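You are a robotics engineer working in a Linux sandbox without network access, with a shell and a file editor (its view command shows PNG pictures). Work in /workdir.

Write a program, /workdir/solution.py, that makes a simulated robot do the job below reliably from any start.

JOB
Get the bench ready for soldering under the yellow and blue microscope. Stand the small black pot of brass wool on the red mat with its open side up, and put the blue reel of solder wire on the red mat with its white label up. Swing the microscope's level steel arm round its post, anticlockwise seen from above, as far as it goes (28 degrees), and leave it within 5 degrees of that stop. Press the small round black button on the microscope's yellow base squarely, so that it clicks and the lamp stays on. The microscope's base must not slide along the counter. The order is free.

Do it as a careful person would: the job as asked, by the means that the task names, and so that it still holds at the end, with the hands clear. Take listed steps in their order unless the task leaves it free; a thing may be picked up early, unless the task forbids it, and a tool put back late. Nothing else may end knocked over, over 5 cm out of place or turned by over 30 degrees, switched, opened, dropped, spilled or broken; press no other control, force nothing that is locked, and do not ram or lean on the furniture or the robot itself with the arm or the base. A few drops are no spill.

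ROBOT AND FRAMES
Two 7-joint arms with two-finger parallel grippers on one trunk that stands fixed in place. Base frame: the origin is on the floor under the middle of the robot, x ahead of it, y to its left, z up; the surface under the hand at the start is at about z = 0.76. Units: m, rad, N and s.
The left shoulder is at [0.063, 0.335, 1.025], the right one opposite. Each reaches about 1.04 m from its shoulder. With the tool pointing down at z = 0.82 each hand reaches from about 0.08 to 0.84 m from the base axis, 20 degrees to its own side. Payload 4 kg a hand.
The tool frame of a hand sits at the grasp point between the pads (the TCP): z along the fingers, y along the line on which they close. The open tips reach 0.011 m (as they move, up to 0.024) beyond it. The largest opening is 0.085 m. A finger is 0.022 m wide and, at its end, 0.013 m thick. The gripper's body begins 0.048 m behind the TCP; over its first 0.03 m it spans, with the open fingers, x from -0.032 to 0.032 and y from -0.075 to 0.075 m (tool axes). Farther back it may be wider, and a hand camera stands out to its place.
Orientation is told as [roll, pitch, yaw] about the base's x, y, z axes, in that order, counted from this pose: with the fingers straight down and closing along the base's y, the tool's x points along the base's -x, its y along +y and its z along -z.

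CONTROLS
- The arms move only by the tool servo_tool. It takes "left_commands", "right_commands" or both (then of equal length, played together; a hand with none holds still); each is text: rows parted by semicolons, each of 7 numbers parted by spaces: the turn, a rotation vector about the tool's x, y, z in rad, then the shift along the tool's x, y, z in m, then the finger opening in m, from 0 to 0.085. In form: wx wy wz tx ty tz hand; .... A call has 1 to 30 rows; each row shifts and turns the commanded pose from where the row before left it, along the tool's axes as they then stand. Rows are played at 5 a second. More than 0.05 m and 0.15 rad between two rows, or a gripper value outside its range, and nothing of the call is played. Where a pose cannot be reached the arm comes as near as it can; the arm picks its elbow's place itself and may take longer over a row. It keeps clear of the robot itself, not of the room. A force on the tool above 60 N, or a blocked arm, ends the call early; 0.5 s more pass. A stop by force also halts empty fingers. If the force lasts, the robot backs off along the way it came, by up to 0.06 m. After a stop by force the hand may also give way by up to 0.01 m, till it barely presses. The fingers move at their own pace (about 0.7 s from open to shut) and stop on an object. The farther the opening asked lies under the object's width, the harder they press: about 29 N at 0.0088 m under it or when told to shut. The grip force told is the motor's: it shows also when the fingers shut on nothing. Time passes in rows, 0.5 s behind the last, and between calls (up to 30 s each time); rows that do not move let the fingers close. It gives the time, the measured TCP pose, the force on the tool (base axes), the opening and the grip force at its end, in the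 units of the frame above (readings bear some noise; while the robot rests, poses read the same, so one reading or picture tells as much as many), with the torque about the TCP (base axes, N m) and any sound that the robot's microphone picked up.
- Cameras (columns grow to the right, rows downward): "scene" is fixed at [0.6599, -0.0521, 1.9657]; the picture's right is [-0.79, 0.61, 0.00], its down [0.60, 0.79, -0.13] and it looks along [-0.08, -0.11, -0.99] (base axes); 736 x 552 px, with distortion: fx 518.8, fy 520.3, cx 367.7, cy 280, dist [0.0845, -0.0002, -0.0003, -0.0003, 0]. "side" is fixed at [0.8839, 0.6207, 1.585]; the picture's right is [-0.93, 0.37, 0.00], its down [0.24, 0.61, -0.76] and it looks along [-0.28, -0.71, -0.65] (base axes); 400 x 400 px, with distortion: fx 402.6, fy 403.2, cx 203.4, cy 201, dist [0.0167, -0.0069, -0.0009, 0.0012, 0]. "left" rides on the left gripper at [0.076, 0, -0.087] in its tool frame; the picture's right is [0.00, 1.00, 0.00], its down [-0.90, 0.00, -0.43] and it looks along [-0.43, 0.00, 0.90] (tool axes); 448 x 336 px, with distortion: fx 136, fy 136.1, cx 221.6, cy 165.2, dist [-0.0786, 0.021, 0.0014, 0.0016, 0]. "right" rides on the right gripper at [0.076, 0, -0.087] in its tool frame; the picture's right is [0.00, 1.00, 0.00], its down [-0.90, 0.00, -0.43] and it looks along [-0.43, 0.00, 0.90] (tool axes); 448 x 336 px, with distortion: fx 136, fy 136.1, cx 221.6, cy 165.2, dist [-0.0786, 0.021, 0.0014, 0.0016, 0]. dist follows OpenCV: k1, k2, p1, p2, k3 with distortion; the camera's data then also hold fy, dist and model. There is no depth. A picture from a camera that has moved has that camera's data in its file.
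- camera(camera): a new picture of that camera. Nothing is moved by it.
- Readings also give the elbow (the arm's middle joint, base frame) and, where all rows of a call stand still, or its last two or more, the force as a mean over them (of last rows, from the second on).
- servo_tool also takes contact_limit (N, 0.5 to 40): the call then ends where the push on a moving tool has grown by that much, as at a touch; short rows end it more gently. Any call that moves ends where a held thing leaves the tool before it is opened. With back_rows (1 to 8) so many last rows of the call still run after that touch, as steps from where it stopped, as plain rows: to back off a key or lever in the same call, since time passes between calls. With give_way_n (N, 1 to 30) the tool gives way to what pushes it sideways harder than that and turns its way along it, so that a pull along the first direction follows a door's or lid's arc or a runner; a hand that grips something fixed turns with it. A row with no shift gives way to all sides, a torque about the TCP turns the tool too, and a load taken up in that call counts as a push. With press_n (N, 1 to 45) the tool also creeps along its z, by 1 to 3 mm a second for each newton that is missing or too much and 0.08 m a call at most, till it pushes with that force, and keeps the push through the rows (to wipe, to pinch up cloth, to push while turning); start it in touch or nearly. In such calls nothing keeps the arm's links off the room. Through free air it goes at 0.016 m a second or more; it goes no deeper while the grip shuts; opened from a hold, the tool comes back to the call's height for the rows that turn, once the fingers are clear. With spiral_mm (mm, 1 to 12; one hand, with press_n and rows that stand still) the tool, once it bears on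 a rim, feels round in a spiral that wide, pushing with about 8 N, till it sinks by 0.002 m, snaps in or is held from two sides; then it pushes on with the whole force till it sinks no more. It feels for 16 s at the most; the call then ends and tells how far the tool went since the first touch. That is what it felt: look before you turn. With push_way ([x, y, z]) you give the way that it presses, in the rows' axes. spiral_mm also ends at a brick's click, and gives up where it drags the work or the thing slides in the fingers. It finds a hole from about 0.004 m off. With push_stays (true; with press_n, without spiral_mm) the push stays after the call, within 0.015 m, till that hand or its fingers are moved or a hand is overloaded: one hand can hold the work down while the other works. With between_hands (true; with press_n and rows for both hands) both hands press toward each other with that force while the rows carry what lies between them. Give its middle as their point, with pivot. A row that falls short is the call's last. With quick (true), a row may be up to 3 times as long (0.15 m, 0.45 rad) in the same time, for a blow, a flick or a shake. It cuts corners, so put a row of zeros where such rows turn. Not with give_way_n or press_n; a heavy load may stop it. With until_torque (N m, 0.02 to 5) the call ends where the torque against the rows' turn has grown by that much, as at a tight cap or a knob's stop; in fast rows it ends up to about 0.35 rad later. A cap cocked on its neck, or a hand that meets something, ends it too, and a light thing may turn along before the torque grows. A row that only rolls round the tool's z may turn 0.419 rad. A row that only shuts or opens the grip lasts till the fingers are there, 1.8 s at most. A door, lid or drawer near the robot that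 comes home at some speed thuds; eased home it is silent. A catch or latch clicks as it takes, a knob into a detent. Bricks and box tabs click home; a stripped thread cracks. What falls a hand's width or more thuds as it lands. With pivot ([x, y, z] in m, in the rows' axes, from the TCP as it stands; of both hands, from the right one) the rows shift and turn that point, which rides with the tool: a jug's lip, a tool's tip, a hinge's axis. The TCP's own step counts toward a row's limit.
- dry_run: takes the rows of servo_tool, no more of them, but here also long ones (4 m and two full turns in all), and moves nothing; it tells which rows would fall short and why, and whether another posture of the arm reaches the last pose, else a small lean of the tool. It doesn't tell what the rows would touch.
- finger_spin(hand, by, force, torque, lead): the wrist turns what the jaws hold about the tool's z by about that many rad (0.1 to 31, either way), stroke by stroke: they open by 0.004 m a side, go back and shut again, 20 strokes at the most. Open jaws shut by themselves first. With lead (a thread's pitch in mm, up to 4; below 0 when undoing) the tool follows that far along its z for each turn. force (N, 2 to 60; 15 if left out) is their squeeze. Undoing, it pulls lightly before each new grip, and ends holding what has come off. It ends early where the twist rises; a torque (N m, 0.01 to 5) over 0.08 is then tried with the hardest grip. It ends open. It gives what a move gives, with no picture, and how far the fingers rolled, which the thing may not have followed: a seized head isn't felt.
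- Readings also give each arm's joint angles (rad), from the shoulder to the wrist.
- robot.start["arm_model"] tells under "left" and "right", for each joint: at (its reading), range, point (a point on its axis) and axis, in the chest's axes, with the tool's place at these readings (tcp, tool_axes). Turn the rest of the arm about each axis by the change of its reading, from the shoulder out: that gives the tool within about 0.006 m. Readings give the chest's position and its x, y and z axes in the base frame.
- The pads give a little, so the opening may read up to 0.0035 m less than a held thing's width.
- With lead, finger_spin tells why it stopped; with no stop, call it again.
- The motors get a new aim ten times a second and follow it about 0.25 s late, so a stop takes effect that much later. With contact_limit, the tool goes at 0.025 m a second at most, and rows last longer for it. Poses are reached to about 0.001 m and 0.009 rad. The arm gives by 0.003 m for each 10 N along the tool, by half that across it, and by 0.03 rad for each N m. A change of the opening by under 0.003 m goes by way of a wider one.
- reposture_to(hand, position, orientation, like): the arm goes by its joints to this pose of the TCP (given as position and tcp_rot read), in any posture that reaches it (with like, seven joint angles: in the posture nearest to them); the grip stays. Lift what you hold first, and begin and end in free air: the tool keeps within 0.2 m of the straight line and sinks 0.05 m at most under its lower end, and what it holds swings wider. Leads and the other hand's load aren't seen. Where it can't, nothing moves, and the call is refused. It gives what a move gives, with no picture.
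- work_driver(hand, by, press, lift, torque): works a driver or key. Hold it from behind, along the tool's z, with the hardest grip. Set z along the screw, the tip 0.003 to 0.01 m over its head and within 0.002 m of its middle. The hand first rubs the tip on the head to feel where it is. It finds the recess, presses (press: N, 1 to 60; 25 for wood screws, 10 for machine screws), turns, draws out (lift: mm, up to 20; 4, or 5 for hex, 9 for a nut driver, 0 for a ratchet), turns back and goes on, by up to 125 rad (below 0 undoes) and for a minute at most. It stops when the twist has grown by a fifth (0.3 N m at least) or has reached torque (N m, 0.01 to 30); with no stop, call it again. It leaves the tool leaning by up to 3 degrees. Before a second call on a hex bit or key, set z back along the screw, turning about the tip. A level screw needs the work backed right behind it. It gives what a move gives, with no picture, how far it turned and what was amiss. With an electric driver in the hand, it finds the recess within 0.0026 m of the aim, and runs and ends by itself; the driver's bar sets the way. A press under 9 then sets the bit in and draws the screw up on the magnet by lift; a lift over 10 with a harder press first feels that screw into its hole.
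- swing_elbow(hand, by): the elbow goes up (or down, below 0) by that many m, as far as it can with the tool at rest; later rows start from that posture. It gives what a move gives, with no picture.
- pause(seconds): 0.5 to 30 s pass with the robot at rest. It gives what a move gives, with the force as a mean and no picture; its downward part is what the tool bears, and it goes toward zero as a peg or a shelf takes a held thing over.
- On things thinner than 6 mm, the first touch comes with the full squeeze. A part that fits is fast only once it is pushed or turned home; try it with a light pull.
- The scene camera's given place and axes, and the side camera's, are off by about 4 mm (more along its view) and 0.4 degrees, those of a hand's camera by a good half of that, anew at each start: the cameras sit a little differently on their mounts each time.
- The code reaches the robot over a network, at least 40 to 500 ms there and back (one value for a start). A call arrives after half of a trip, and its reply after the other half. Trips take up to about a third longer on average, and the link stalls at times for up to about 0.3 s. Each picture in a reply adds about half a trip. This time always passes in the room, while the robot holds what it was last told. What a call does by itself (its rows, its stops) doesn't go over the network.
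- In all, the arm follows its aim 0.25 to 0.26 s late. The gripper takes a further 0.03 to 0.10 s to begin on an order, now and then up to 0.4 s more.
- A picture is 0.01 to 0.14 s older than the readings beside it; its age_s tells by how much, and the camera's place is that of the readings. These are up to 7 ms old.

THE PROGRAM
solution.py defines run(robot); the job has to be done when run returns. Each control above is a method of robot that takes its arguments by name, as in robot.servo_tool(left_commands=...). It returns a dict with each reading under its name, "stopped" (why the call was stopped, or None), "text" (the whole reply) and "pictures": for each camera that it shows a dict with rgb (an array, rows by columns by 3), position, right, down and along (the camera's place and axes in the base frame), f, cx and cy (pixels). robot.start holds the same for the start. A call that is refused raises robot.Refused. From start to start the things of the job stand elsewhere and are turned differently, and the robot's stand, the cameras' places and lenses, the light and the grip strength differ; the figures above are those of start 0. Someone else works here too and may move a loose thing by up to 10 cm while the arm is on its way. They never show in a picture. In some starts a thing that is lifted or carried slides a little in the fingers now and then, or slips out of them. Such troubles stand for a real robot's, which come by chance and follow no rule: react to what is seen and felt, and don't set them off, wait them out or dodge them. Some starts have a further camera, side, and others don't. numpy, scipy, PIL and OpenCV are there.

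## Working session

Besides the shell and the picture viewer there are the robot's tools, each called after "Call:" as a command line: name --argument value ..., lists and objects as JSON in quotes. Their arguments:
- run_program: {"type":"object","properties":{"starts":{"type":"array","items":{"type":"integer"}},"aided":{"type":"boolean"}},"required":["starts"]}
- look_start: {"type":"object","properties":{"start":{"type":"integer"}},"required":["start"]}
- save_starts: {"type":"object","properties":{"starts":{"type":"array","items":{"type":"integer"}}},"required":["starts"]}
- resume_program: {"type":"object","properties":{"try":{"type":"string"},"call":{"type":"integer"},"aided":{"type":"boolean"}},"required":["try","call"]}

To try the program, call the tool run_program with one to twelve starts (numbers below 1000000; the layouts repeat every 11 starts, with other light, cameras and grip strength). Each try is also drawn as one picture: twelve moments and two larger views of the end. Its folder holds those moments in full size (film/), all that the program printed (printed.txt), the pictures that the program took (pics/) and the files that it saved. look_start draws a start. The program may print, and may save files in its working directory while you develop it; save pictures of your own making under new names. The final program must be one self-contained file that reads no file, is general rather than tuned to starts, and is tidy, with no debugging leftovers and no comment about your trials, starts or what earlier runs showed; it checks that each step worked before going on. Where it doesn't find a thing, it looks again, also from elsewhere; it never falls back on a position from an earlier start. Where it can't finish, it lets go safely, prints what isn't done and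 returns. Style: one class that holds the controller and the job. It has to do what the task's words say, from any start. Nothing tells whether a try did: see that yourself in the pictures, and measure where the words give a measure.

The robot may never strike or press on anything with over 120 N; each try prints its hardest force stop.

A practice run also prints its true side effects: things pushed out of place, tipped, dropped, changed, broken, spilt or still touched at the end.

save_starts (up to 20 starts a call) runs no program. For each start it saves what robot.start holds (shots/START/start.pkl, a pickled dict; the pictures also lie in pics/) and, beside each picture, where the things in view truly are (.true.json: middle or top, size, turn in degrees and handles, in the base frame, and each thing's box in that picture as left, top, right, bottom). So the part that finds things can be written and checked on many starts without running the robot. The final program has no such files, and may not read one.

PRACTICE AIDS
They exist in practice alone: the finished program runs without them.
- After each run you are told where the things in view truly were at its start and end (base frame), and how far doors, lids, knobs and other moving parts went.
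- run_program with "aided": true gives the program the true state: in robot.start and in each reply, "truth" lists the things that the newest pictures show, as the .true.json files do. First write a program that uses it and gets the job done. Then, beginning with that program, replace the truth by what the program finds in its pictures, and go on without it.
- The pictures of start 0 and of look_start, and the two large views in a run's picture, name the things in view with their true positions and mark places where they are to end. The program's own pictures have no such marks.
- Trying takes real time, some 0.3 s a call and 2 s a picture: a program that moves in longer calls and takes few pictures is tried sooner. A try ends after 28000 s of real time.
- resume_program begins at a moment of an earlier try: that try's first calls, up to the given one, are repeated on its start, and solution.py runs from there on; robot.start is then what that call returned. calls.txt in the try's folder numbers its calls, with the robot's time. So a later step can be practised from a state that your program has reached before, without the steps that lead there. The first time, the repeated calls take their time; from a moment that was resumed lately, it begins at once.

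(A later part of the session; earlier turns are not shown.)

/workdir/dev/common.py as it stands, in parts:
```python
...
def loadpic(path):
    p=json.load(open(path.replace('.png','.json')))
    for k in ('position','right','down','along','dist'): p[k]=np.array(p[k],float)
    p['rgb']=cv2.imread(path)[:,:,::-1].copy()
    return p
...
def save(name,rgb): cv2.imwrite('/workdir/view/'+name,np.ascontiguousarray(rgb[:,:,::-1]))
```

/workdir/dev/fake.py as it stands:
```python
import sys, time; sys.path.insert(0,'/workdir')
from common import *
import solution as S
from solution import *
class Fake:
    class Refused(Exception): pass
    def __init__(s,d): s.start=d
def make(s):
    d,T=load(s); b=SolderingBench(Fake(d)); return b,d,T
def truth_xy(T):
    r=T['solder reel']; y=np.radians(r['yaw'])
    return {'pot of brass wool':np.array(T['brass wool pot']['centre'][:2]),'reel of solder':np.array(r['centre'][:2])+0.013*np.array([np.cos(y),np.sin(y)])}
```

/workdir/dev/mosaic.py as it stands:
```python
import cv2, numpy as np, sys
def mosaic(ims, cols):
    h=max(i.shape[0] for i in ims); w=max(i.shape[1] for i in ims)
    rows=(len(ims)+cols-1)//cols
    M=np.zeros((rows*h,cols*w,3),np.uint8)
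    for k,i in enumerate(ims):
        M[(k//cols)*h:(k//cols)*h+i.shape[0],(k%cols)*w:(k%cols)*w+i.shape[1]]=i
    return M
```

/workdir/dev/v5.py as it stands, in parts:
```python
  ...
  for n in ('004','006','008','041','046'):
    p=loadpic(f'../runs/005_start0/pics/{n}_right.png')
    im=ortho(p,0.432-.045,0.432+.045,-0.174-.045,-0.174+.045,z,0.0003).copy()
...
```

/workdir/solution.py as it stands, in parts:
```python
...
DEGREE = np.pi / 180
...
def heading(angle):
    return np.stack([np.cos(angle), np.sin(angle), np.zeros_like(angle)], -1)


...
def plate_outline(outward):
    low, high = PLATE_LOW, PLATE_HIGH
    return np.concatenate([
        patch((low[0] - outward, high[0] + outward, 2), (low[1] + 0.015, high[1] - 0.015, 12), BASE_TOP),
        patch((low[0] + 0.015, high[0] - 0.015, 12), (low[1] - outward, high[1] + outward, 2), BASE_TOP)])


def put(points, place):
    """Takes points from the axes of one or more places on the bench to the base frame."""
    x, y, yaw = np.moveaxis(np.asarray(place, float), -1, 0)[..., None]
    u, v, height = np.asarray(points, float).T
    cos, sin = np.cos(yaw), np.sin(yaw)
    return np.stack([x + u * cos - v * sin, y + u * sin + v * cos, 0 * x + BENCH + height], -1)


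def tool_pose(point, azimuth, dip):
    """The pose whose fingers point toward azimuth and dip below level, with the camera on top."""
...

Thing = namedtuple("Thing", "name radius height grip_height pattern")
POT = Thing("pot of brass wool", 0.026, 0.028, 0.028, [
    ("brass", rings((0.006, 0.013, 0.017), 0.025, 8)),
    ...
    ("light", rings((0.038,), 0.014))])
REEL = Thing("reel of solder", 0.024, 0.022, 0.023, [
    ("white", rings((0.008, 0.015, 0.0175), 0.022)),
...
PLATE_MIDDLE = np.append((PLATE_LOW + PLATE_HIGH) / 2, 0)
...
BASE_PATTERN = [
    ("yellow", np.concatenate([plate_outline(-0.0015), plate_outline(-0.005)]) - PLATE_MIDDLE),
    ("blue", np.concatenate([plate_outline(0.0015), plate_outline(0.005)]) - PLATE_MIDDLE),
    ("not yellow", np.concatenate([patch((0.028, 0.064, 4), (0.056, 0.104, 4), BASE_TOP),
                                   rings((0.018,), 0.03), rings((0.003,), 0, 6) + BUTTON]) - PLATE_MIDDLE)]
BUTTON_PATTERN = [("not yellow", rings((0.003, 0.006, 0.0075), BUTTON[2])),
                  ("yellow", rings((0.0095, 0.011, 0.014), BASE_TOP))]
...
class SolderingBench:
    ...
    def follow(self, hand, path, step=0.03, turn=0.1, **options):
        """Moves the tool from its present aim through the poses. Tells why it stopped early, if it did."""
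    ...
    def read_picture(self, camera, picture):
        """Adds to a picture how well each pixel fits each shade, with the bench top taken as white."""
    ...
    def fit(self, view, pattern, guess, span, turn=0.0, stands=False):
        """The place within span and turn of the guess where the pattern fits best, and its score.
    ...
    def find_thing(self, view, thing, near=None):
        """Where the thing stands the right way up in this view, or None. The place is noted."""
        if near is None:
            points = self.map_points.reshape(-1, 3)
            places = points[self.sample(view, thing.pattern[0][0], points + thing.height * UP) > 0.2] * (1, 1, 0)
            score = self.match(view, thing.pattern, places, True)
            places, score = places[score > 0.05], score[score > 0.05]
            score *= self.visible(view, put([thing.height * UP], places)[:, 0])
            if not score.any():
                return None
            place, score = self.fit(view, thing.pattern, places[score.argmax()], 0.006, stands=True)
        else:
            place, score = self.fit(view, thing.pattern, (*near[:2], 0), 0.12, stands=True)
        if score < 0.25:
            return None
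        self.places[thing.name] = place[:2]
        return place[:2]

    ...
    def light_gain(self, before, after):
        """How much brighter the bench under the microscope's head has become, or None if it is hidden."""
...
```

```bash
cd /workdir; python - <<'E'
s=open('solution.py').read()
s=s.replace('''    ("blue", np.concatenate([plate_outline(0.0015), plate_outline(0.005)]) - PLATE_MIDDLE),''','''    ("not yellow", np.concatenate([plate_outline(0.0015), plate_outline(0.005)]) - PLATE_MIDDLE),''')
s=s.replace('''"name radius height grip_height pattern")''','''"name radius height grip_height least_score pattern")''')
s=s.replace('''0.026, 0.028, 0.028, [''','''0.026, 0.028, 0.028, 0.3, [''').replace('''0.024, 0.022, 0.023, [''','''0.024, 0.022, 0.023, 0.47, [''')
s=s.replace('''        if score < 0.25:
            return None''','''        print("    score", thing.name, view["camera"], round(score, 2), np.round(place[:2], 4))
        if score < thing.least_score:
            return None''')
open('solution.py','w').write(s)
E
cd dev; cat > t2.py <<'E'
from fake import *
b,d,T=make(0)
for n in ('004','006','008','010','046','048','090'):
    v=b.read_picture('right',loadpic(f'../runs/005_start0/pics/{n}_right.png'))
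    m,sc=b.fit(v,BASE_PATTERN,(0.65,-0.235,0),0.032,0.1)
    base=np.append(put([-PLATE_MIDDLE],m)[0,:2],m[2])
    p,s2=b.fit(v,BUTTON_PATTERN,(0.59,-0.175,0),0.016)
    print(n,np.round(base,4),round(sc,2),np.round(p,4),round(s2,2))
b.base=np.array([0.606,-0.273,0]); b.arm_angle=np.radians(38.2)
L=lambda n: b.read_picture('scene',loadpic(f'../runs/005_start0/pics/{n}_scene.png'))
print(b.light_gain(L('000'),L('015')),b.light_gain(L('000'),L('038')),b.light_gain(L('015'),L('038')))
E
python t2.py
```

```text
004 [ 0.6011 -0.2709  0.0027] 0.54 [ 0.5896 -0.1752  0.    ] 0.49
006 [ 0.603  -0.2723 -0.003 ] 0.54 [ 0.5932 -0.1755  0.    ] 0.71
008 [ 0.6019 -0.2726 -0.005 ] 0.53 [ 0.5924 -0.1764  0.    ] 0.83
010 [ 0.6008 -0.272  -0.0032] 0.68 [ 0.5909 -0.1755  0.    ] 0.83
046 [ 0.6024 -0.2726  0.0045] 0.44 [ 0.5899 -0.1754  0.    ] 0.55
048 [ 0.6003 -0.2721  0.0043] 0.59 [ 0.5902 -0.1759  0.    ] 0.55
090 [ 0.6007 -0.2719  0.008 ] 0.45 [ 0.5916 -0.1763  0.    ] 0.62
1.0063502 1.2825438 1.274935
```

Call:
run_program --starts '[0]' --aided true

```text
start 0: the program ran to its end; ended at 426 s after 183 calls; force stops 0; side effects: none; picture: runs/007_start0/film.png
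truly, at the start (base frame, m): brass wool pot middle [0.432, -0.174, 0.774], turned 128.0 degrees; red silicone mat middle [0.887, 0.064, 0.764], turned 90.0 degrees; solder reel middle [0.261, -0.11, 0.771], turned 28.0 degrees; microscope arm middle [0.724, -0.173, 1.021], turned to 0.0 degrees (shut 0.0, open 28.0); microscope lamp key middle [0.59, -0.175, 0.783], slid to -0.0 (shut 0.0, open 0.002); microscope stand middle [0.65, -0.235, 0.93], turned 90.0 degrees; stock bottle cap middle [0.52, -0.485, 0.894], turned 90.0 degrees; brass wool middle [0.432, -0.174, 0.779], slid to -0.0 (shut 0.0, open 0.011); white parts tray middle [0.535, 0.09, 0.766], turned 90.0 degrees; blue precision screwdriver middle [0.565, -0.025, 0.763], turned 178.0 degrees; holder's sprung jaw middle [0.635, 0.089, 0.776], slid to 0.0027 (shut 0.0, open 0.036); gold precision screwdriver middle [0.565, -0.047, 0.763], turned -180.0 degrees; navy donor board middle [0.635, 0.061, 0.769], turned 90.0 degrees; green scrap tray middle [0.535, 0.2, 0.766], turned 90.0 degrees; alcohol stock bottle middle [0.52, -0.485, 0.829], turned 90.0 degrees; board holder middle [0.635, 0.08, 0.769], turned 90.0 degrees
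truly, at the end (base frame, m): brass wool pot middle [0.928, -0.002, 0.785], turned 142.0 degrees; red silicone mat middle [0.887, 0.064, 0.764], turned 90.0 degrees; solder reel middle [0.829, -0.041, 0.776], turned 113.0 degrees; microscope arm middle [0.674, -0.132, 1.021], turned to 23.7 degrees (shut 0.0, open 28.0); microscope lamp key middle [0.59, -0.175, 0.783], slid to -0.0 (shut 0.0, open 0.002); microscope stand middle [0.65, -0.235, 0.93], turned 90.0 degrees; stock bottle cap middle [0.52, -0.485, 0.894], turned 90.0 degrees
truly, parts that move: microscope arm turns from 0 (shut) to 28 (open) degrees: 0 at the start, 0 to 25.1 on the way, 23.7 at the end; microscope lamp key slides from 0 (shut) to 2 (open) mm: -0 at the start, -0 to 1.2 on the way, -0 at the end; brass wool slides from 0 (shut) to 11 (open) mm: -0 at the start, -0 to -0 on the way, -0 at the end; holder's sprung jaw slides from 0 (shut) to 36 (open) mm: 2.7 at the start, 2.7 to 2.7 on the way, 2.7 at the end; focus knob turns from 0 (shut) to 300 (open) degrees: -0 at the start, -0 to -0 on the way, -0 at the end; meter dial turns from 0 (shut) to 90 (open) degrees: 0 at the start, 0 to 0 on the way, 0 at the end; microscope head slides from 0 (shut) to 40 (open) mm: -0 at the start, -0 to -0 on the way, -0 at the end; mains switch turns from -12 (shut) to 12 (open) degrees: -12 at the start, -12 to -12 on the way, -12 at the end
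-0.1743] [0.3253 0.2719] [(np.float64(25.59), -70, -55, 7), (np.float64(25.61), -75, -55, 7), (np.float64(25.64), -85, -55, 7), (np.float64(25.69), -60, -55, 7), (np.float64(25.81), -95, -55, 7), (np.float64(25.89), -100, -55, 7)]
    score pot of brass wool left 0.61 [ 0.4299 -0.1743]
  seen pot of brass wool [ 0.42990918 -0.17433306] [ 0.43540012 -0.17433306 -1.22086467]
    score pot of brass wool left 0.64 [ 0.4293 -0.1734]
  low [ 0.42926126 -0.17341477]
  grip 0.0511 28.9
  lifted 0.0511 28.9
  carried None 0.0511 [0.9246, 0.0066, 0.822]
  down stopped in row 21 (left hand): the force on the tool changed by as much as was asked; the commanded pose now lies on the row's line, as far along as the tool got [0.9253, 0.0058, 0.8015] [-0.1, -0.6, -0.5]
    score pot of brass wool left 0.66 [ 0.9255 -0.0055]
  left at [ 0.92549828 -0.00546185]
    score reel of solder scene 0.81 [ 0.2753 -0.1054]
    score pot of brass wool scene 0.52 [ 0.929  -0.0033]
Done: putting the pot on the mat.
    score pot of brass wool scene 0.52 [ 0.9291 -0.0033]
    score reel of solder scene 0.81 [ 0.2753 -0.1054]
plans reel of solder right [ 0.2753 -0.1054] [0.2253 0.2625] []
plans reel of solder left [ 0.2753 -0.1054] [0.2253 0.2625] []
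plans reel of solder right [ 0.2753 -0.1054] [0.2413 0.2505] []
plans reel of solder left [ 0.2753 -0.1054] [0.2413 0.2505] []
plans reel of solder right [ 0.2753 -0.1054] [0.2613 0.2532] []
plans reel of solder left [ 0.2753 -0.1054] [0.2613 0.2532] []
plans reel of solder right [ 0.2753 -0.1054] [0.2199 0.2425] [(np.float64(2.7), -55, 30, 7), (np.float64(2.8), -50, 30, 7), (np.float64(2.84), 115, 30, 7), (np.float64(2.92), 130, 30, 7), (np.float64(2.95), 125, 30, 7), (np.float64(3.01), -75, 30, 7)]
    score reel of solder right 0.95 [ 0.2703 -0.1037]
  seen reel of solder [ 0.27033999 -0.10373143] [ 0.27533999 -0.10541552 -0.95983358]
    score reel of solder right 0.92 [ 0.2712 -0.1039]
  low [ 0.27117742 -0.10390078]
  grip 0.047 29.0
  lifted 0.047 28.9
  carried None 0.047 [0.8167, -0.0329, 0.8182]
  down stopped in row 29 (right hand): the force on the tool changed by as much as was asked; the commanded pose now lies on the row's line, as far along as the tool got [0.8176, -0.033, 0.7869] [0.8, 0.6, 0.0]
    score reel of solder right 0.72 [ 0.8227 -0.0315]
  left at [ 0.82265961 -0.03145735]
    score pot of brass wool scene 0.52 [ 0.929  -0.0032]
    score reel of solder scene 0.28 [0.9089 0.2181]
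Done: putting the reel on the mat.
```

```bash
cd /workdir; cut -c1-330 runs/007_start0/printed.txt | head -60
```

```text
microscope [ 0.6073 -0.275   0.0096] [ 0.6034 -0.2719  0.0018] 37.94856580938366
button [ 0.5908 -0.1755  0.    ] 0.8574565226695086
pressed f: [5.934, -1.571]
chest position: [0.0, 0.0, 1.0249]
chest axes: [[1.0, 0.0, 0.0], [0.0, 1.0, 0.0], [0.0, 0.0, 1.0]]
heard: click, click
stopped in row 20 (right hand): the force on the tool changed by as much as was asked; the commanded pose now lies on the row's line, as far along as the tool got [0.5899, -0.1762, 0.8068] [0.9, 0.5, 1.0]
lamp True 1.3012607
Done: switching the lamp on.
swing stopped in row 5 (right hand): the force on the tool changed by as much as was asked; the commanded pose now lies on the row's line, as far along as the tool got [37.84622571 65.84622571 63.36340436] [-0.4, -1.2, 0.9]
arm angle 62.20747514309714
swing stopped in row 4 (right hand): the force on the tool changed by as much as was asked; the commanded pose now lies on the row's line, as far along as the tool got [62.20747514 65.84622571 62.48612862] [0.5, -0.6, -0.6]
arm angle 62.226881870349
swing stopped in row 4 (right hand): the force on the tool changed by as much as was asked; the commanded pose now lies on the row's line, as far along as the tool got [62.22688187 65.84622571 62.69109014] [-0.6, -0.7, 0.3]
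arm angle 62.19270453621693
NOT done: swinging the microscope's arm: it stands 4 degrees from its stop.
    score reel of solder scene 0.82 [ 0.2753 -0.1054]
    score pot of brass wool scene 0.61 [ 0.4354 -0.1743]
plans pot of brass wool right [ 0.4354 -0.1743] [0.2879 0.2545] []
plans pot of brass wool left [ 0.4354 -0.1743] [0.2879 0.2545] []
plans pot of brass wool right [ 0.4354 -0.1743] [0.3079 0.2599] []
plans pot of brass wool left [ 0.4354 -0.1743] [0.3079 0.2599] []
plans pot of brass wool right [ 0.4354 -0.1743] [0.3253 0.2719] []
plans pot of brass wool left [ 0.4354 -0.1743] [0.3253 0.2719] [(np.float64(25.59), -70, -55, 7), (np.float64(25.61), -75, -55, 7), (np.float64(25.64), -85, -55, 7), (np.float64(25.69), -60, -55, 7), (np.float64(25.81), -95, -55, 7), (np.float64(25.89), -100, -55, 7)]
    score pot of brass wool left 0.61 [ 0.4299 -0.1743]
  seen pot of brass wool [ 0.42990918 -0.17433306] [ 0.43540012 -0.17433306 -1.22086467]
    score pot of brass wool left 0.64 [ 0.4293 -0.1734]
  low [ 0.42926126 -0.17341477]
  grip 0.0511 28.9
  lifted 0.0511 28.9
  carried None 0.0511 [0.9246, 0.0066, 0.822]
  down stopped in row 21 (left hand): the force on the tool changed by as much as was asked; the commanded pose now lies on the row's line, as far along as the tool got [0.9253, 0.0058, 0.8015] [-0.1, -0.6, -0.5]
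    score pot of brass wool left 0.66 [ 0.9255 -0.0055]
  left at [ 0.92549828 -0.00546185]
    score reel of solder scene 0.81 [ 0.2753 -0.1054]
    score pot of brass wool scene 0.52 [ 0.929  -0.0033]
Done: putting the pot on the mat.
    score pot of brass wool scene 0.52 [ 0.9291 -0.0033]
    score reel of solder scene 0.81 [ 0.2753 -0.1054]
plans reel of solder right [ 0.2753 -0.1054] [0.2253 0.2625] []
plans reel of solder left [ 0.2753 -0.1054] [0.2253 0.2625] []
plans reel of solder right [ 0.2753 -0.1054] [0.2413 0.2505] []
plans reel of solder left [ 0.2753 -0.1054] [0.2413 0.2505] []
plans reel of solder right [ 0.2753 -0.1054] [0.2613 0.2532] []
plans reel of solder left [ 0.2753 -0.1054] [0.2613 0.2532] []
plans reel of solder right [ 0.2753 -0.1054] [0.2199 0.2425] [(np.float64(2.7), -55, 30, 7), (np.float64(2.8), -50, 30, 7), (np.float64(2.84), 115, 30, 7), (np.float64(2.92), 130, 30, 7), (np.float64(2.95), 125, 30, 7), (np.float64(3.01), -75, 30, 7)]
    score reel of solder right 0.95 [ 0.2703 -0.1037]
  seen reel of solder [ 0.27033999 -0.10373143] [ 0.27533999 -0.10541552 -0.95983358]
    score reel of solder right 0.92 [ 0.2712 -0.1039]
  low [ 0.27117742 -0.10390078]
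  grip 0.047 29.0
  lifted 0.047 28.9
  carried None 0.047 [0.8167, -0.0329, 0.8182]
  down stopped in row 29 (right hand): the force on the tool changed by as much as was asked; the commanded pose now lies on the row's line, as far along as the tool got [0.8176, -0.033, 0.7869] [0.8, 0.6, 0.0]
    score reel of solder right 0.72 [ 0.8227 -0.0315]
  left at [ 0.82265961 -0.03145735]
    score pot of brass wool scene 0.52 [ 0.929  -0.0032]
    score reel of solder scene 0.28 [0.9089 0.2181]
Done: putting the reel on the mat.
```

View /workdir/runs/007_start0/film.png

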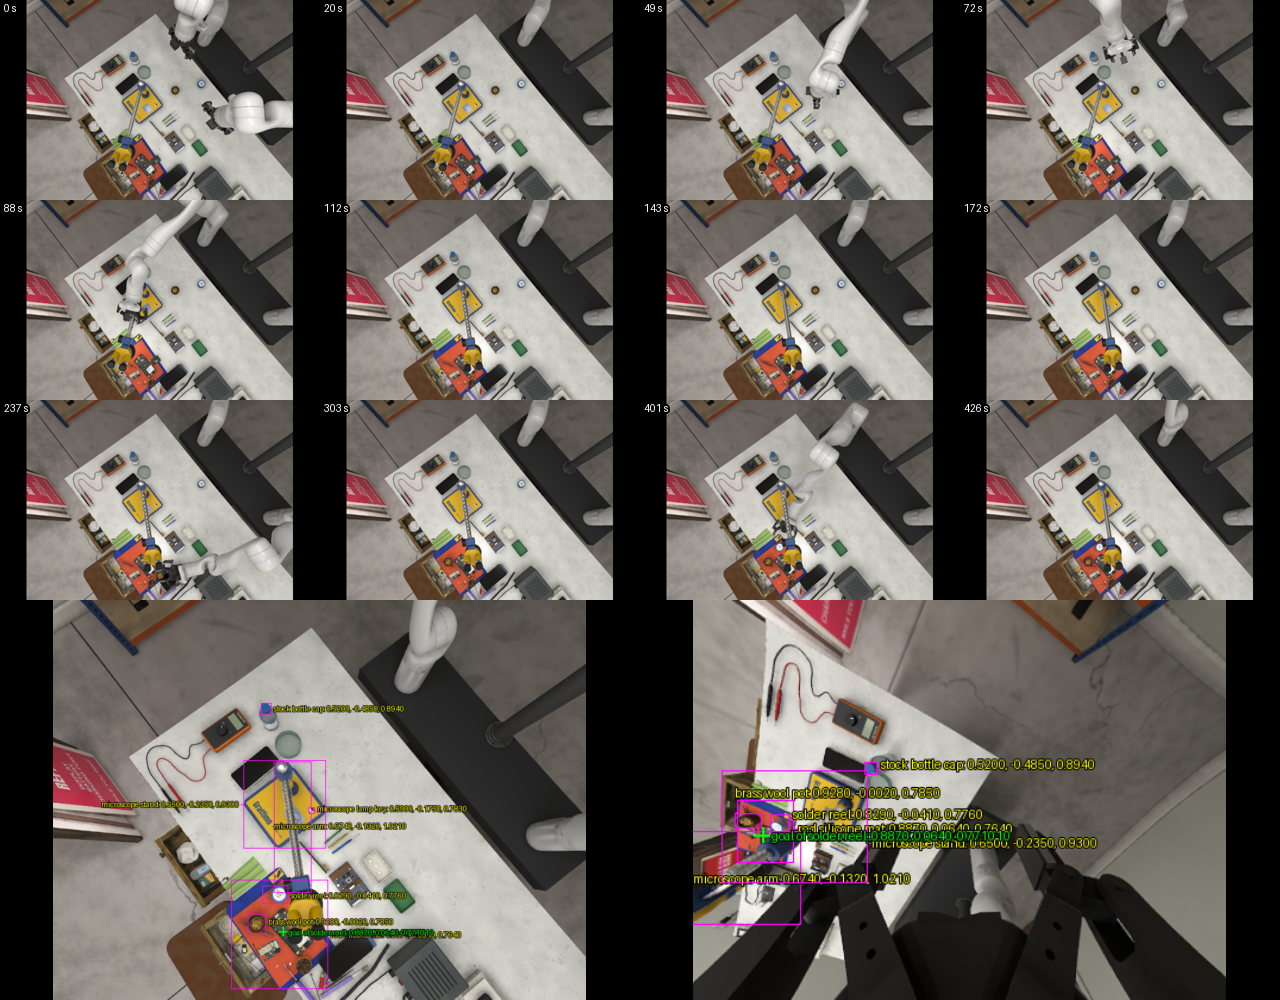

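```bash
cd /workdir; grep -A1 "^   a " runs/005_start0/printed.txt | grep "^   a" | cut -c1-60 | tail -25; grep -n "" runs/007_start0/calls.txt | sed -n 30,62p | cut -c1-200; ls runs/007_start0/pics | grep png | tr '\n' ' '
```

```text
   a 44.2 Ft -1.0733913609961323 []
   a 46.2 Ft -1.6729904389801584 []
   a 48.2 Ft -1.6277569168938324 []
   a 50.2 Ft -1.9463435738055221 []
   a 52.2 Ft 0.0177247958722714 []
   a 54.2 Ft -1.1448254222869692 []
   a 56.2 Ft -0.9126993346113097 []
   a 58.2 Ft -1.2833491293325754 []
   a 60.2 Ft 0.384960921953426 []
   a 62.2 Ft -1.3332443347998053 []
   a 64.2 Ft -1.916278586287316 []
   a 66.2 Ft -1.7627902843664551 []
   a 68.2 Ft -1.1141564970549656 []
   a 68.5 Ft -2.4444929886751194 []
   a 68.8 Ft 0.11979232142874019 []
   a 69.1 Ft -2.005975091210517 []
   a 69.39999999999999 Ft 0.12879011841436752 []
   a 69.69999999999999 Ft -0.47923626931673585 []
   a 69.99999999999999 Ft -1.7339404033224393 []
   a 70.29999999999998 Ft 0.6392829016175601 []
   a 70.59999999999998 Ft -1.1306075189708567 []
   a 70.89999999999998 Ft -4.8703136342912074 []
   a 71.19999999999997 Ft -9.124089031748902 []
   a 71.49999999999997 Ft -11.949237086999018 []
   a 71.79999999999997 Ft -15.8632365308629 []
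30:30 54.1 s pause
31:31 54.2 s camera
32:32 55.8 s servo_tool
33:33 57.2 s servo_tool
34:34 61.8 s servo_tool
35:35 63.0 s servo_tool
36:36 66.9 s servo_tool
37:37 68.7 s servo_tool
38:38 72.1 s reposture_to
39:39 74.0 s reposture_to
40:40 75.9 s reposture_to
41:41 76.6 s servo_tool
42:42 76.7 s camera
43:43 77.0 s camera
44:44 80.1 s reposture_to
45:45 82.0 s reposture_to
46:46 82.8 s servo_tool
47:47 84.5 s servo_tool
48:48 87.9 s servo_tool
49:49 94.4 s servo_tool
50:50 98.0 s servo_tool
51:51 99.5 s servo_tool
52:52 102.0 s servo_tool
53:53 104.6 s servo_tool
54:54 106.0 s servo_tool
55:55 107.0 s pause
56:56 107.1 s camera
57:57 110.6 s reposture_to
58:58 112.3 s reposture_to
59:59 113.8 s servo_tool
60:60 113.9 s camera
61:61 116.3 s reposture_to
62:62 118.5 s reposture_to
000_left.png 000_right.png 000_scene.png 000_side.png 014_scene.png 023_right.png 028_scene.png 040_right.png 054_scene.png 055_scene.png 073_right.png 078_scene.png 093_right.png 098_scene.png 112_right.png 116_scene.png 117_scene.png 129_left.png 133_left.png 138_left.png 146_left.png 149_left.png 154_left.png 170_scene.png 171_scene.png 185_right.png 189_right.png 193_right.png 199_right.png 202_right.png 207_right.png 220_scene.png 
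```

```bash
cd /workdir; cp solution.py dev/main.py; cat > dev/build.sh <<'E'
#!/bin/bash
cd /workdir; cat dev/main.py "$@" > solution.py
E
chmod +x dev/build.sh; cat > dev/x1.py <<'E'


def run(robot):
    b=SolderingBench(robot); h='right'; b.base=np.array([0.6,-0.27,0]); b.opening[h]=0.056
    def astride(a): 
        a=a*DEGREE; return tool_pose(put([(0.175,0,0.264)],(0.6,-0.27,a))[0],a,50*DEGREE)
    def rep(tag):
        r=robot.pause(seconds=1.0); b.reading=r
        T={t['name']:t for t in robot.camera(camera='scene')['truth']}
        p=np.array(r['right_position']); a=np.arctan2(p[1]+0.27,p[0]-0.6)
        print(tag,'tcp ang %.2f'%(a/DEGREE-38.2),'arm',T['microscope arm']['now'],'Ft %.2f'%(np.array(r['right_mean force'])@heading(a+np.pi/2)),T['microscope stand']['centre'],flush=True)
    a=38.2
    rep('start')
    for a in (44,45,46,47,50): b.follow(h,[astride(a)],0.002); rep(a)
    for a in (49,48,46): b.follow(h,[astride(a)],0.002); rep(a)
    for a,lim in ((55,3),(58,3),(61,4)):
        print(b.follow(h,[astride(a)],0.0007,contact_limit=lim)); rep(a)
    for a in (68,71,72,72.5,73,72,71,70,66): b.follow(h,[astride(a)],0.001); rep(a)
E
dev/build.sh dev/x1.py
```

```text
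(no output)
```

Call:
resume_program --try "007_start0" --call 48 --aided true

```text
start 0: the program ran to its end; ended at 166 s after 63 calls; force stops 0; side effects: none; picture: runs/008_start0/film.png
truly, at the start (base frame, m): brass wool pot middle [0.432, -0.174, 0.774], turned 128.0 degrees; red silicone mat middle [0.887, 0.064, 0.764], turned 90.0 degrees; solder reel middle [0.261, -0.11, 0.771], turned 28.0 degrees; microscope arm middle [0.724, -0.173, 1.021], turned to 0.0 degrees (shut 0.0, open 28.0); microscope lamp key middle [0.59, -0.175, 0.783], slid to -0.0 (shut 0.0, open 0.002); microscope stand middle [0.65, -0.235, 0.93], turned 90.0 degrees; stock bottle cap middle [0.52, -0.485, 0.894], turned 90.0 degrees; brass wool middle [0.432, -0.174, 0.779], slid to -0.0 (shut 0.0, open 0.011); white parts tray middle [0.535, 0.09, 0.766], turned 90.0 degrees; blue precision screwdriver middle [0.565, -0.025, 0.763], turned 178.0 degrees; holder's sprung jaw middle [0.635, 0.089, 0.776], slid to 0.0027 (shut 0.0, open 0.036); gold precision screwdriver middle [0.565, -0.047, 0.763], turned -180.0 degrees; navy donor board middle [0.635, 0.061, 0.769], turned 90.0 degrees; green scrap tray middle [0.535, 0.2, 0.766], turned 90.0 degrees; alcohol stock bottle middle [0.52, -0.485, 0.829], turned 90.0 degrees; board holder middle [0.635, 0.08, 0.769], turned 90.0 degrees
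truly, at the end (base frame, m): brass wool pot middle [0.432, -0.174, 0.774], turned 128.0 degrees; red silicone mat middle [0.887, 0.064, 0.764], turned 90.0 degrees; solder reel middle [0.261, -0.11, 0.771], turned 28.0 degrees; microscope arm middle [0.669, -0.129, 1.021], turned to 26.0 degrees (shut 0.0, open 28.0); microscope lamp key middle [0.59, -0.175, 0.783], slid to -0.0 (shut 0.0, open 0.002); microscope stand middle [0.65, -0.235, 0.93], turned 90.0 degrees; focus knob middle [0.751, -0.031, 1.022], turned to -0.0 degrees (shut 0.0, open 300.0); microscope head middle [0.753, 0.045, 0.986], slid to -0.0 (shut 0.0, open 0.04); board brush middle [0.67, -0.055, 0.765], turned 94.0 degrees; green precision screwdriver middle [0.565, -0.069, 0.763], turned -178.0 degrees; gold precision screwdriver middle [0.565, -0.047, 0.763], turned -180.0 degrees; blue precision screwdriver middle [0.565, -0.025, 0.763], turned 178.0 degrees; flex cable packet middle [0.801, -0.079, 0.764], turned 93.0 degrees; navy donor board middle [0.635, 0.061, 0.769], turned 90.0 degrees; holder's sprung jaw middle [0.635, 0.089, 0.776], slid to 0.0027 (shut 0.0, open 0.036); board holder middle [0.635, 0.08, 0.769], turned 90.0 degrees
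truly, parts that move: microscope arm turns from 0 (shut) to 28 (open) degrees: 0 at the start, 0 to 28 on the way, 26 at the end; microscope lamp key slides from 0 (shut) to 2 (open) mm: -0 at the start, -0 to 1.2 on the way, -0 at the end; brass wool slides from 0 (shut) to 11 (open) mm: -0 at the start, -0 to -0 on the way, -0 at the end; holder's sprung jaw slides from 0 (shut) to 36 (open) mm: 2.7 at the start, 2.7 to 2.7 on the way, 2.7 at the end; focus knob turns from 0 (shut) to 300 (open) degrees: -0 at the start, -0 to -0 on the way, -0 at the end; meter dial turns from 0 (shut) to 90 (open) degrees: 0 at the start, 0 to 0 on the way, 0 at the end; microscope head slides from 0 (shut) to 40 (open) mm: -0 at the start, -0 to -0 on the way, -0 at the end
start tcp ang -1.70 arm 0.0 Ft 0.00 [0.65, -0.235, 0.93]
44 tcp ang 5.88 arm 1.0 Ft -0.52 [0.65, -0.235, 0.93]
45 tcp ang 6.66 arm 1.7 Ft -0.95 [0.65, -0.235, 0.93]
46 tcp ang 7.86 arm 3.0 Ft -0.44 [0.65, -0.235, 0.93]
47 tcp ang 9.19 arm 4.2 Ft -0.36 [0.65, -0.235, 0.93]
50 tcp ang 11.82 arm 6.9 Ft -0.31 [0.65, -0.235, 0.93]
49 tcp ang 10.87 arm 6.9 Ft 0.10 [0.65, -0.235, 0.93]
48 tcp ang 9.70 arm 6.9 Ft 0.00 [0.65, -0.235, 0.93]
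46 tcp ang 7.98 arm 6.9 Ft -0.01 [0.65, -0.235, 0.93]
stopped in row 22 (right hand): the force on the tool changed by as much as was asked; the commanded pose now lies on the row's line, as far along as the tool got
55 tcp ang 12.15 arm 7.5 Ft 0.25 [0.65, -0.235, 0.93]
stopped in row 5 (right hand): the force on the tool changed by as much as was asked; the commanded pose now lies on the row's line, as far along as the tool got
58 tcp ang 12.70 arm 8.1 Ft 0.06 [0.65, -0.235, 0.93]
stopped in row 4 (right hand): the force on the tool changed by as much as was asked; the commanded pose now lies on the row's line, as far along as the tool got
61 tcp ang 13.07 arm 8.2 Ft -0.27 [0.65, -0.235, 0.93]
68 tcp ang 29.63 arm 24.7 Ft -0.24 [0.65, -0.235, 0.93]
71 tcp ang 32.45 arm 27.5 Ft -0.31 [0.65, -0.235, 0.93]
72 tcp ang 33.03 arm 28.0 Ft -3.94 [0.65, -0.235, 0.93]
72.5 tcp ang 33.08 arm 28.0 Ft -7.07 [0.65, -0.235, 0.93]
73 tcp ang 32.98 arm 28.0 Ft -8.15 [0.65, -0.235, 0.93]
72 tcp ang 33.05 arm 28.0 Ft -5.18 [0.65, -0.235, 0.93]
71 tcp ang 32.82 arm 27.9 Ft -0.40 [0.65, -0.235, 0.93]
70 tcp ang 31.76 arm 27.2 Ft 0.15 [0.65, -0.235, 0.93]
66 tcp ang 27.92 arm 26.1 Ft -0.14 [0.65, -0.235, 0.93]
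```

```bash
cd /workdir; cat > dev/x1.py <<'E'


def run(robot):
    b=SolderingBench(robot); h='right'; b.base=np.array([0.6,-0.27,0]); b.opening[h]=0.056
    def astride(a): 
        a=a*DEGREE; return tool_pose(put([(0.175,0,0.264)],(0.6,-0.27,a))[0],a,50*DEGREE)
    def rep(tag,s=0.5):
        r=robot.pause(seconds=s); b.reading=r
        T={t['name']:t for t in robot.camera(camera='right')['truth']}
        p=np.array(r['right_position']); a=np.arctan2(p[1]+0.27,p[0]-0.6)
        print(tag,'t',r['t'],'tcp ang %.2f'%(a/DEGREE-38.2),'z',p[2],'arm',T['microscope arm']['now'],'Ft %.2f'%(np.array(r['right_mean force'])@heading(a+np.pi/2)),r['right_mean force'],flush=True)
    for a in (50,56,62,66,69):
        b.follow(h,[astride(a)],0.001); rep(a)
        b.follow(h,[astride(a-3)],0.001); rep(' back'); rep('  wait',5)
    for a in (71,71.6): b.follow(h,[astride(a)],0.001); rep(a)
    rep('hold',5)
    b.follow(h,[astride(66)],0.003); rep(' back'); rep('  wait',1); rep('  wait',2); rep('  wait',10); rep('  wait',30)
    for a in (71,71.6): b.follow(h,[astride(a)],0.001); rep(a)
    b.follow(h,[astride(69)],0.0003); rep(' slow back'); rep('  wait',10)
E
dev/build.sh dev/x1.py
```

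```text
(no output)
```

Call:
resume_program --try "007_start0" --call 48 --aided true

```text
start 0: the program ran to its end; ended at 258 s after 71 calls; force stops 0; side effects: none; picture: runs/009_start0/film.png
truly, at the start (base frame, m): brass wool pot middle [0.432, -0.174, 0.774], turned 128.0 degrees; red silicone mat middle [0.887, 0.064, 0.764], turned 90.0 degrees; solder reel middle [0.261, -0.11, 0.771], turned 28.0 degrees; microscope arm middle [0.724, -0.173, 1.021], turned to 0.0 degrees (shut 0.0, open 28.0); microscope lamp key middle [0.59, -0.175, 0.783], slid to -0.0 (shut 0.0, open 0.002); microscope stand middle [0.65, -0.235, 0.93], turned 90.0 degrees; stock bottle cap middle [0.52, -0.485, 0.894], turned 90.0 degrees; brass wool middle [0.432, -0.174, 0.779], slid to -0.0 (shut 0.0, open 0.011); white parts tray middle [0.535, 0.09, 0.766], turned 90.0 degrees; blue precision screwdriver middle [0.565, -0.025, 0.763], turned 178.0 degrees; holder's sprung jaw middle [0.635, 0.089, 0.776], slid to 0.0027 (shut 0.0, open 0.036); gold precision screwdriver middle [0.565, -0.047, 0.763], turned -180.0 degrees; navy donor board middle [0.635, 0.061, 0.769], turned 90.0 degrees; green scrap tray middle [0.535, 0.2, 0.766], turned 90.0 degrees; alcohol stock bottle middle [0.52, -0.485, 0.829], turned 90.0 degrees; board holder middle [0.635, 0.08, 0.769], turned 90.0 degrees
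truly, at the end (base frame, m): brass wool pot middle [0.432, -0.174, 0.774], turned 128.0 degrees; red silicone mat middle [0.887, 0.064, 0.764], turned 90.0 degrees; solder reel middle [0.261, -0.11, 0.771], turned 28.0 degrees; microscope arm middle [0.667, -0.128, 1.021], turned to 26.6 degrees (shut 0.0, open 28.0); microscope lamp key middle [0.59, -0.175, 0.783], slid to -0.0 (shut 0.0, open 0.002); microscope stand middle [0.65, -0.235, 0.93], turned 90.0 degrees; focus knob middle [0.748, -0.03, 1.022], turned to -0.0 degrees (shut 0.0, open 300.0); microscope head middle [0.75, 0.046, 0.986], slid to -0.0 (shut 0.0, open 0.04); board brush middle [0.67, -0.055, 0.765], turned 94.0 degrees; green precision screwdriver middle [0.565, -0.069, 0.763], turned -178.0 degrees; gold precision screwdriver middle [0.565, -0.047, 0.763], turned -180.0 degrees; blue precision screwdriver middle [0.565, -0.025, 0.763], turned 178.0 degrees; flex cable packet middle [0.801, -0.079, 0.764], turned 93.0 degrees; navy donor board middle [0.635, 0.061, 0.769], turned 90.0 degrees; holder's sprung jaw middle [0.635, 0.089, 0.776], slid to 0.0027 (shut 0.0, open 0.036); board holder middle [0.635, 0.08, 0.769], turned 90.0 degrees
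truly, parts that move: microscope arm turns from 0 (shut) to 28 (open) degrees: 0 at the start, 0 to 28 on the way, 26.6 at the end; microscope lamp key slides from 0 (shut) to 2 (open) mm: -0 at the start, -0 to -0 on the way, -0 at the end; brass wool slides from 0 (shut) to 11 (open) mm: -0 at the start, -0 to -0 on the way, -0 at the end; holder's sprung jaw slides from 0 (shut) to 36 (open) mm: 2.7 at the start, 2.7 to 2.7 on the way, 2.7 at the end; focus knob turns from 0 (shut) to 300 (open) degrees: -0 at the start, -0 to -0 on the way, -0 at the end; microscope head slides from 0 (shut) to 40 (open) mm: -0 at the start, -0 to -0 on the way, -0 at the end
50 t 98.6 tcp ang 12.22 z 1.0249 arm 7.4 Ft -0.16 [0.04, -0.2, 0.02]
 back t 102.3 tcp ang 9.23 z 1.0253 arm 7.4 Ft -0.01 [0.07, 0.06, -0.15]
  wait t 108.0 tcp ang 9.23 z 1.0254 arm 7.4 Ft 0.02 [0.03, 0.06, -0.05]
56 t 115.3 tcp ang 17.93 z 1.0248 arm 13.1 Ft -0.49 [0.48, -0.17, -0.33]
 back t 119.0 tcp ang 15.79 z 1.0251 arm 13.1 Ft -0.19 [0.17, -0.09, -0.29]
  wait t 124.7 tcp ang 15.79 z 1.025 arm 13.1 Ft -0.08 [0.08, -0.02, 0.03]
62 t 131.9 tcp ang 24.87 z 1.0245 arm 19.9 Ft -0.29 [0.31, -0.02, -0.14]
 back t 135.7 tcp ang 21.70 z 1.0255 arm 19.9 Ft 0.21 [-0.14, 0.18, -0.16]
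  wait t 141.3 tcp ang 21.70 z 1.0254 arm 19.9 Ft 0.08 [-0.09, 0.01, 0.0]
66 t 147.4 tcp ang 29.13 z 1.0252 arm 24.0 Ft -0.08 [0.04, -0.12, -0.12]
 back t 151.1 tcp ang 26.19 z 1.0248 arm 23.7 Ft 0.07 [-0.18, -0.21, -0.14]
  wait t 156.8 tcp ang 26.19 z 1.0248 arm 23.7 Ft -0.01 [0.01, 0.0, 0.12]
69 t 162.3 tcp ang 32.32 z 1.0256 arm 27.2 Ft -0.57 [0.57, -0.1, -0.4]
 back t 166.0 tcp ang 29.41 z 1.0241 arm 26.4 Ft -0.03 [0.05, 0.03, 0.0]
  wait t 171.6 tcp ang 29.41 z 1.024 arm 25.3 Ft 0.00 [-0.03, -0.07, -0.06]
71 t 176.6 tcp ang 33.11 z 1.0234 arm 28.0 Ft -5.32 [5.54, -0.24, -0.91]
71.6 t 178.7 tcp ang 33.19 z 1.0235 arm 28.0 Ft -7.90 [8.4, 0.2, -1.65]
hold t 184.3 tcp ang 33.19 z 1.0235 arm 28.0 Ft -7.77 [8.22, 0.07, -1.7]
 back t 187.2 tcp ang 28.68 z 1.024 arm 27.4 Ft 0.03 [-0.02, 0.04, 0.23]
  wait t 188.9 tcp ang 28.68 z 1.024 arm 27.0 Ft -0.19 [0.21, 0.01, 0.13]
  wait t 191.5 tcp ang 28.65 z 1.024 arm 26.4 Ft 0.19 [-0.15, 0.12, 0.03]
  wait t 202.2 tcp ang 28.68 z 1.024 arm 24.3 Ft 0.04 [-0.04, 0.02, -0.04]
  wait t 232.9 tcp ang 28.65 z 1.024 arm 23.7 Ft -0.01 [0.01, 0.01, 0.01]
71 t 237.8 tcp ang 33.06 z 1.0242 arm 28.0 Ft -3.83 [3.86, -0.54, -0.46]
71.6 t 239.9 tcp ang 33.10 z 1.0243 arm 28.0 Ft -5.61 [5.71, -0.64, -1.64]
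 slow back t 247.0 tcp ang 31.61 z 1.025 arm 27.0 Ft -0.16 [0.19, 0.06, 0.17]
  wait t 257.7 tcp ang 31.60 z 1.0249 arm 26.6 Ft -0.28 [0.29, -0.03, -0.1]
```

```bash
cd /workdir/dev; python - <<'E'
from common import *
a=cv2.imread('../runs/005_start0/pics/092_side.png')[:,:,::-1]; b=cv2.imread('../runs/007_start0/pics/220_scene.png')[:,:,::-1]
c=cv2.imread('../runs/007_start0/pics/146_left.png')[:,:,::-1]; d=cv2.imread('../runs/007_start0/pics/199_right.png')[:,:,::-1]
R=lambda im,f: cv2.resize(im,None,fx=f,fy=f,interpolation=cv2.INTER_CUBIC)
save('a.png',mosaic([R(a[110:400,0:330],2.3),R(b[330:552,220:480],3),R(c,2),R(d,2)],2))
E
```

```text
(no output)
```

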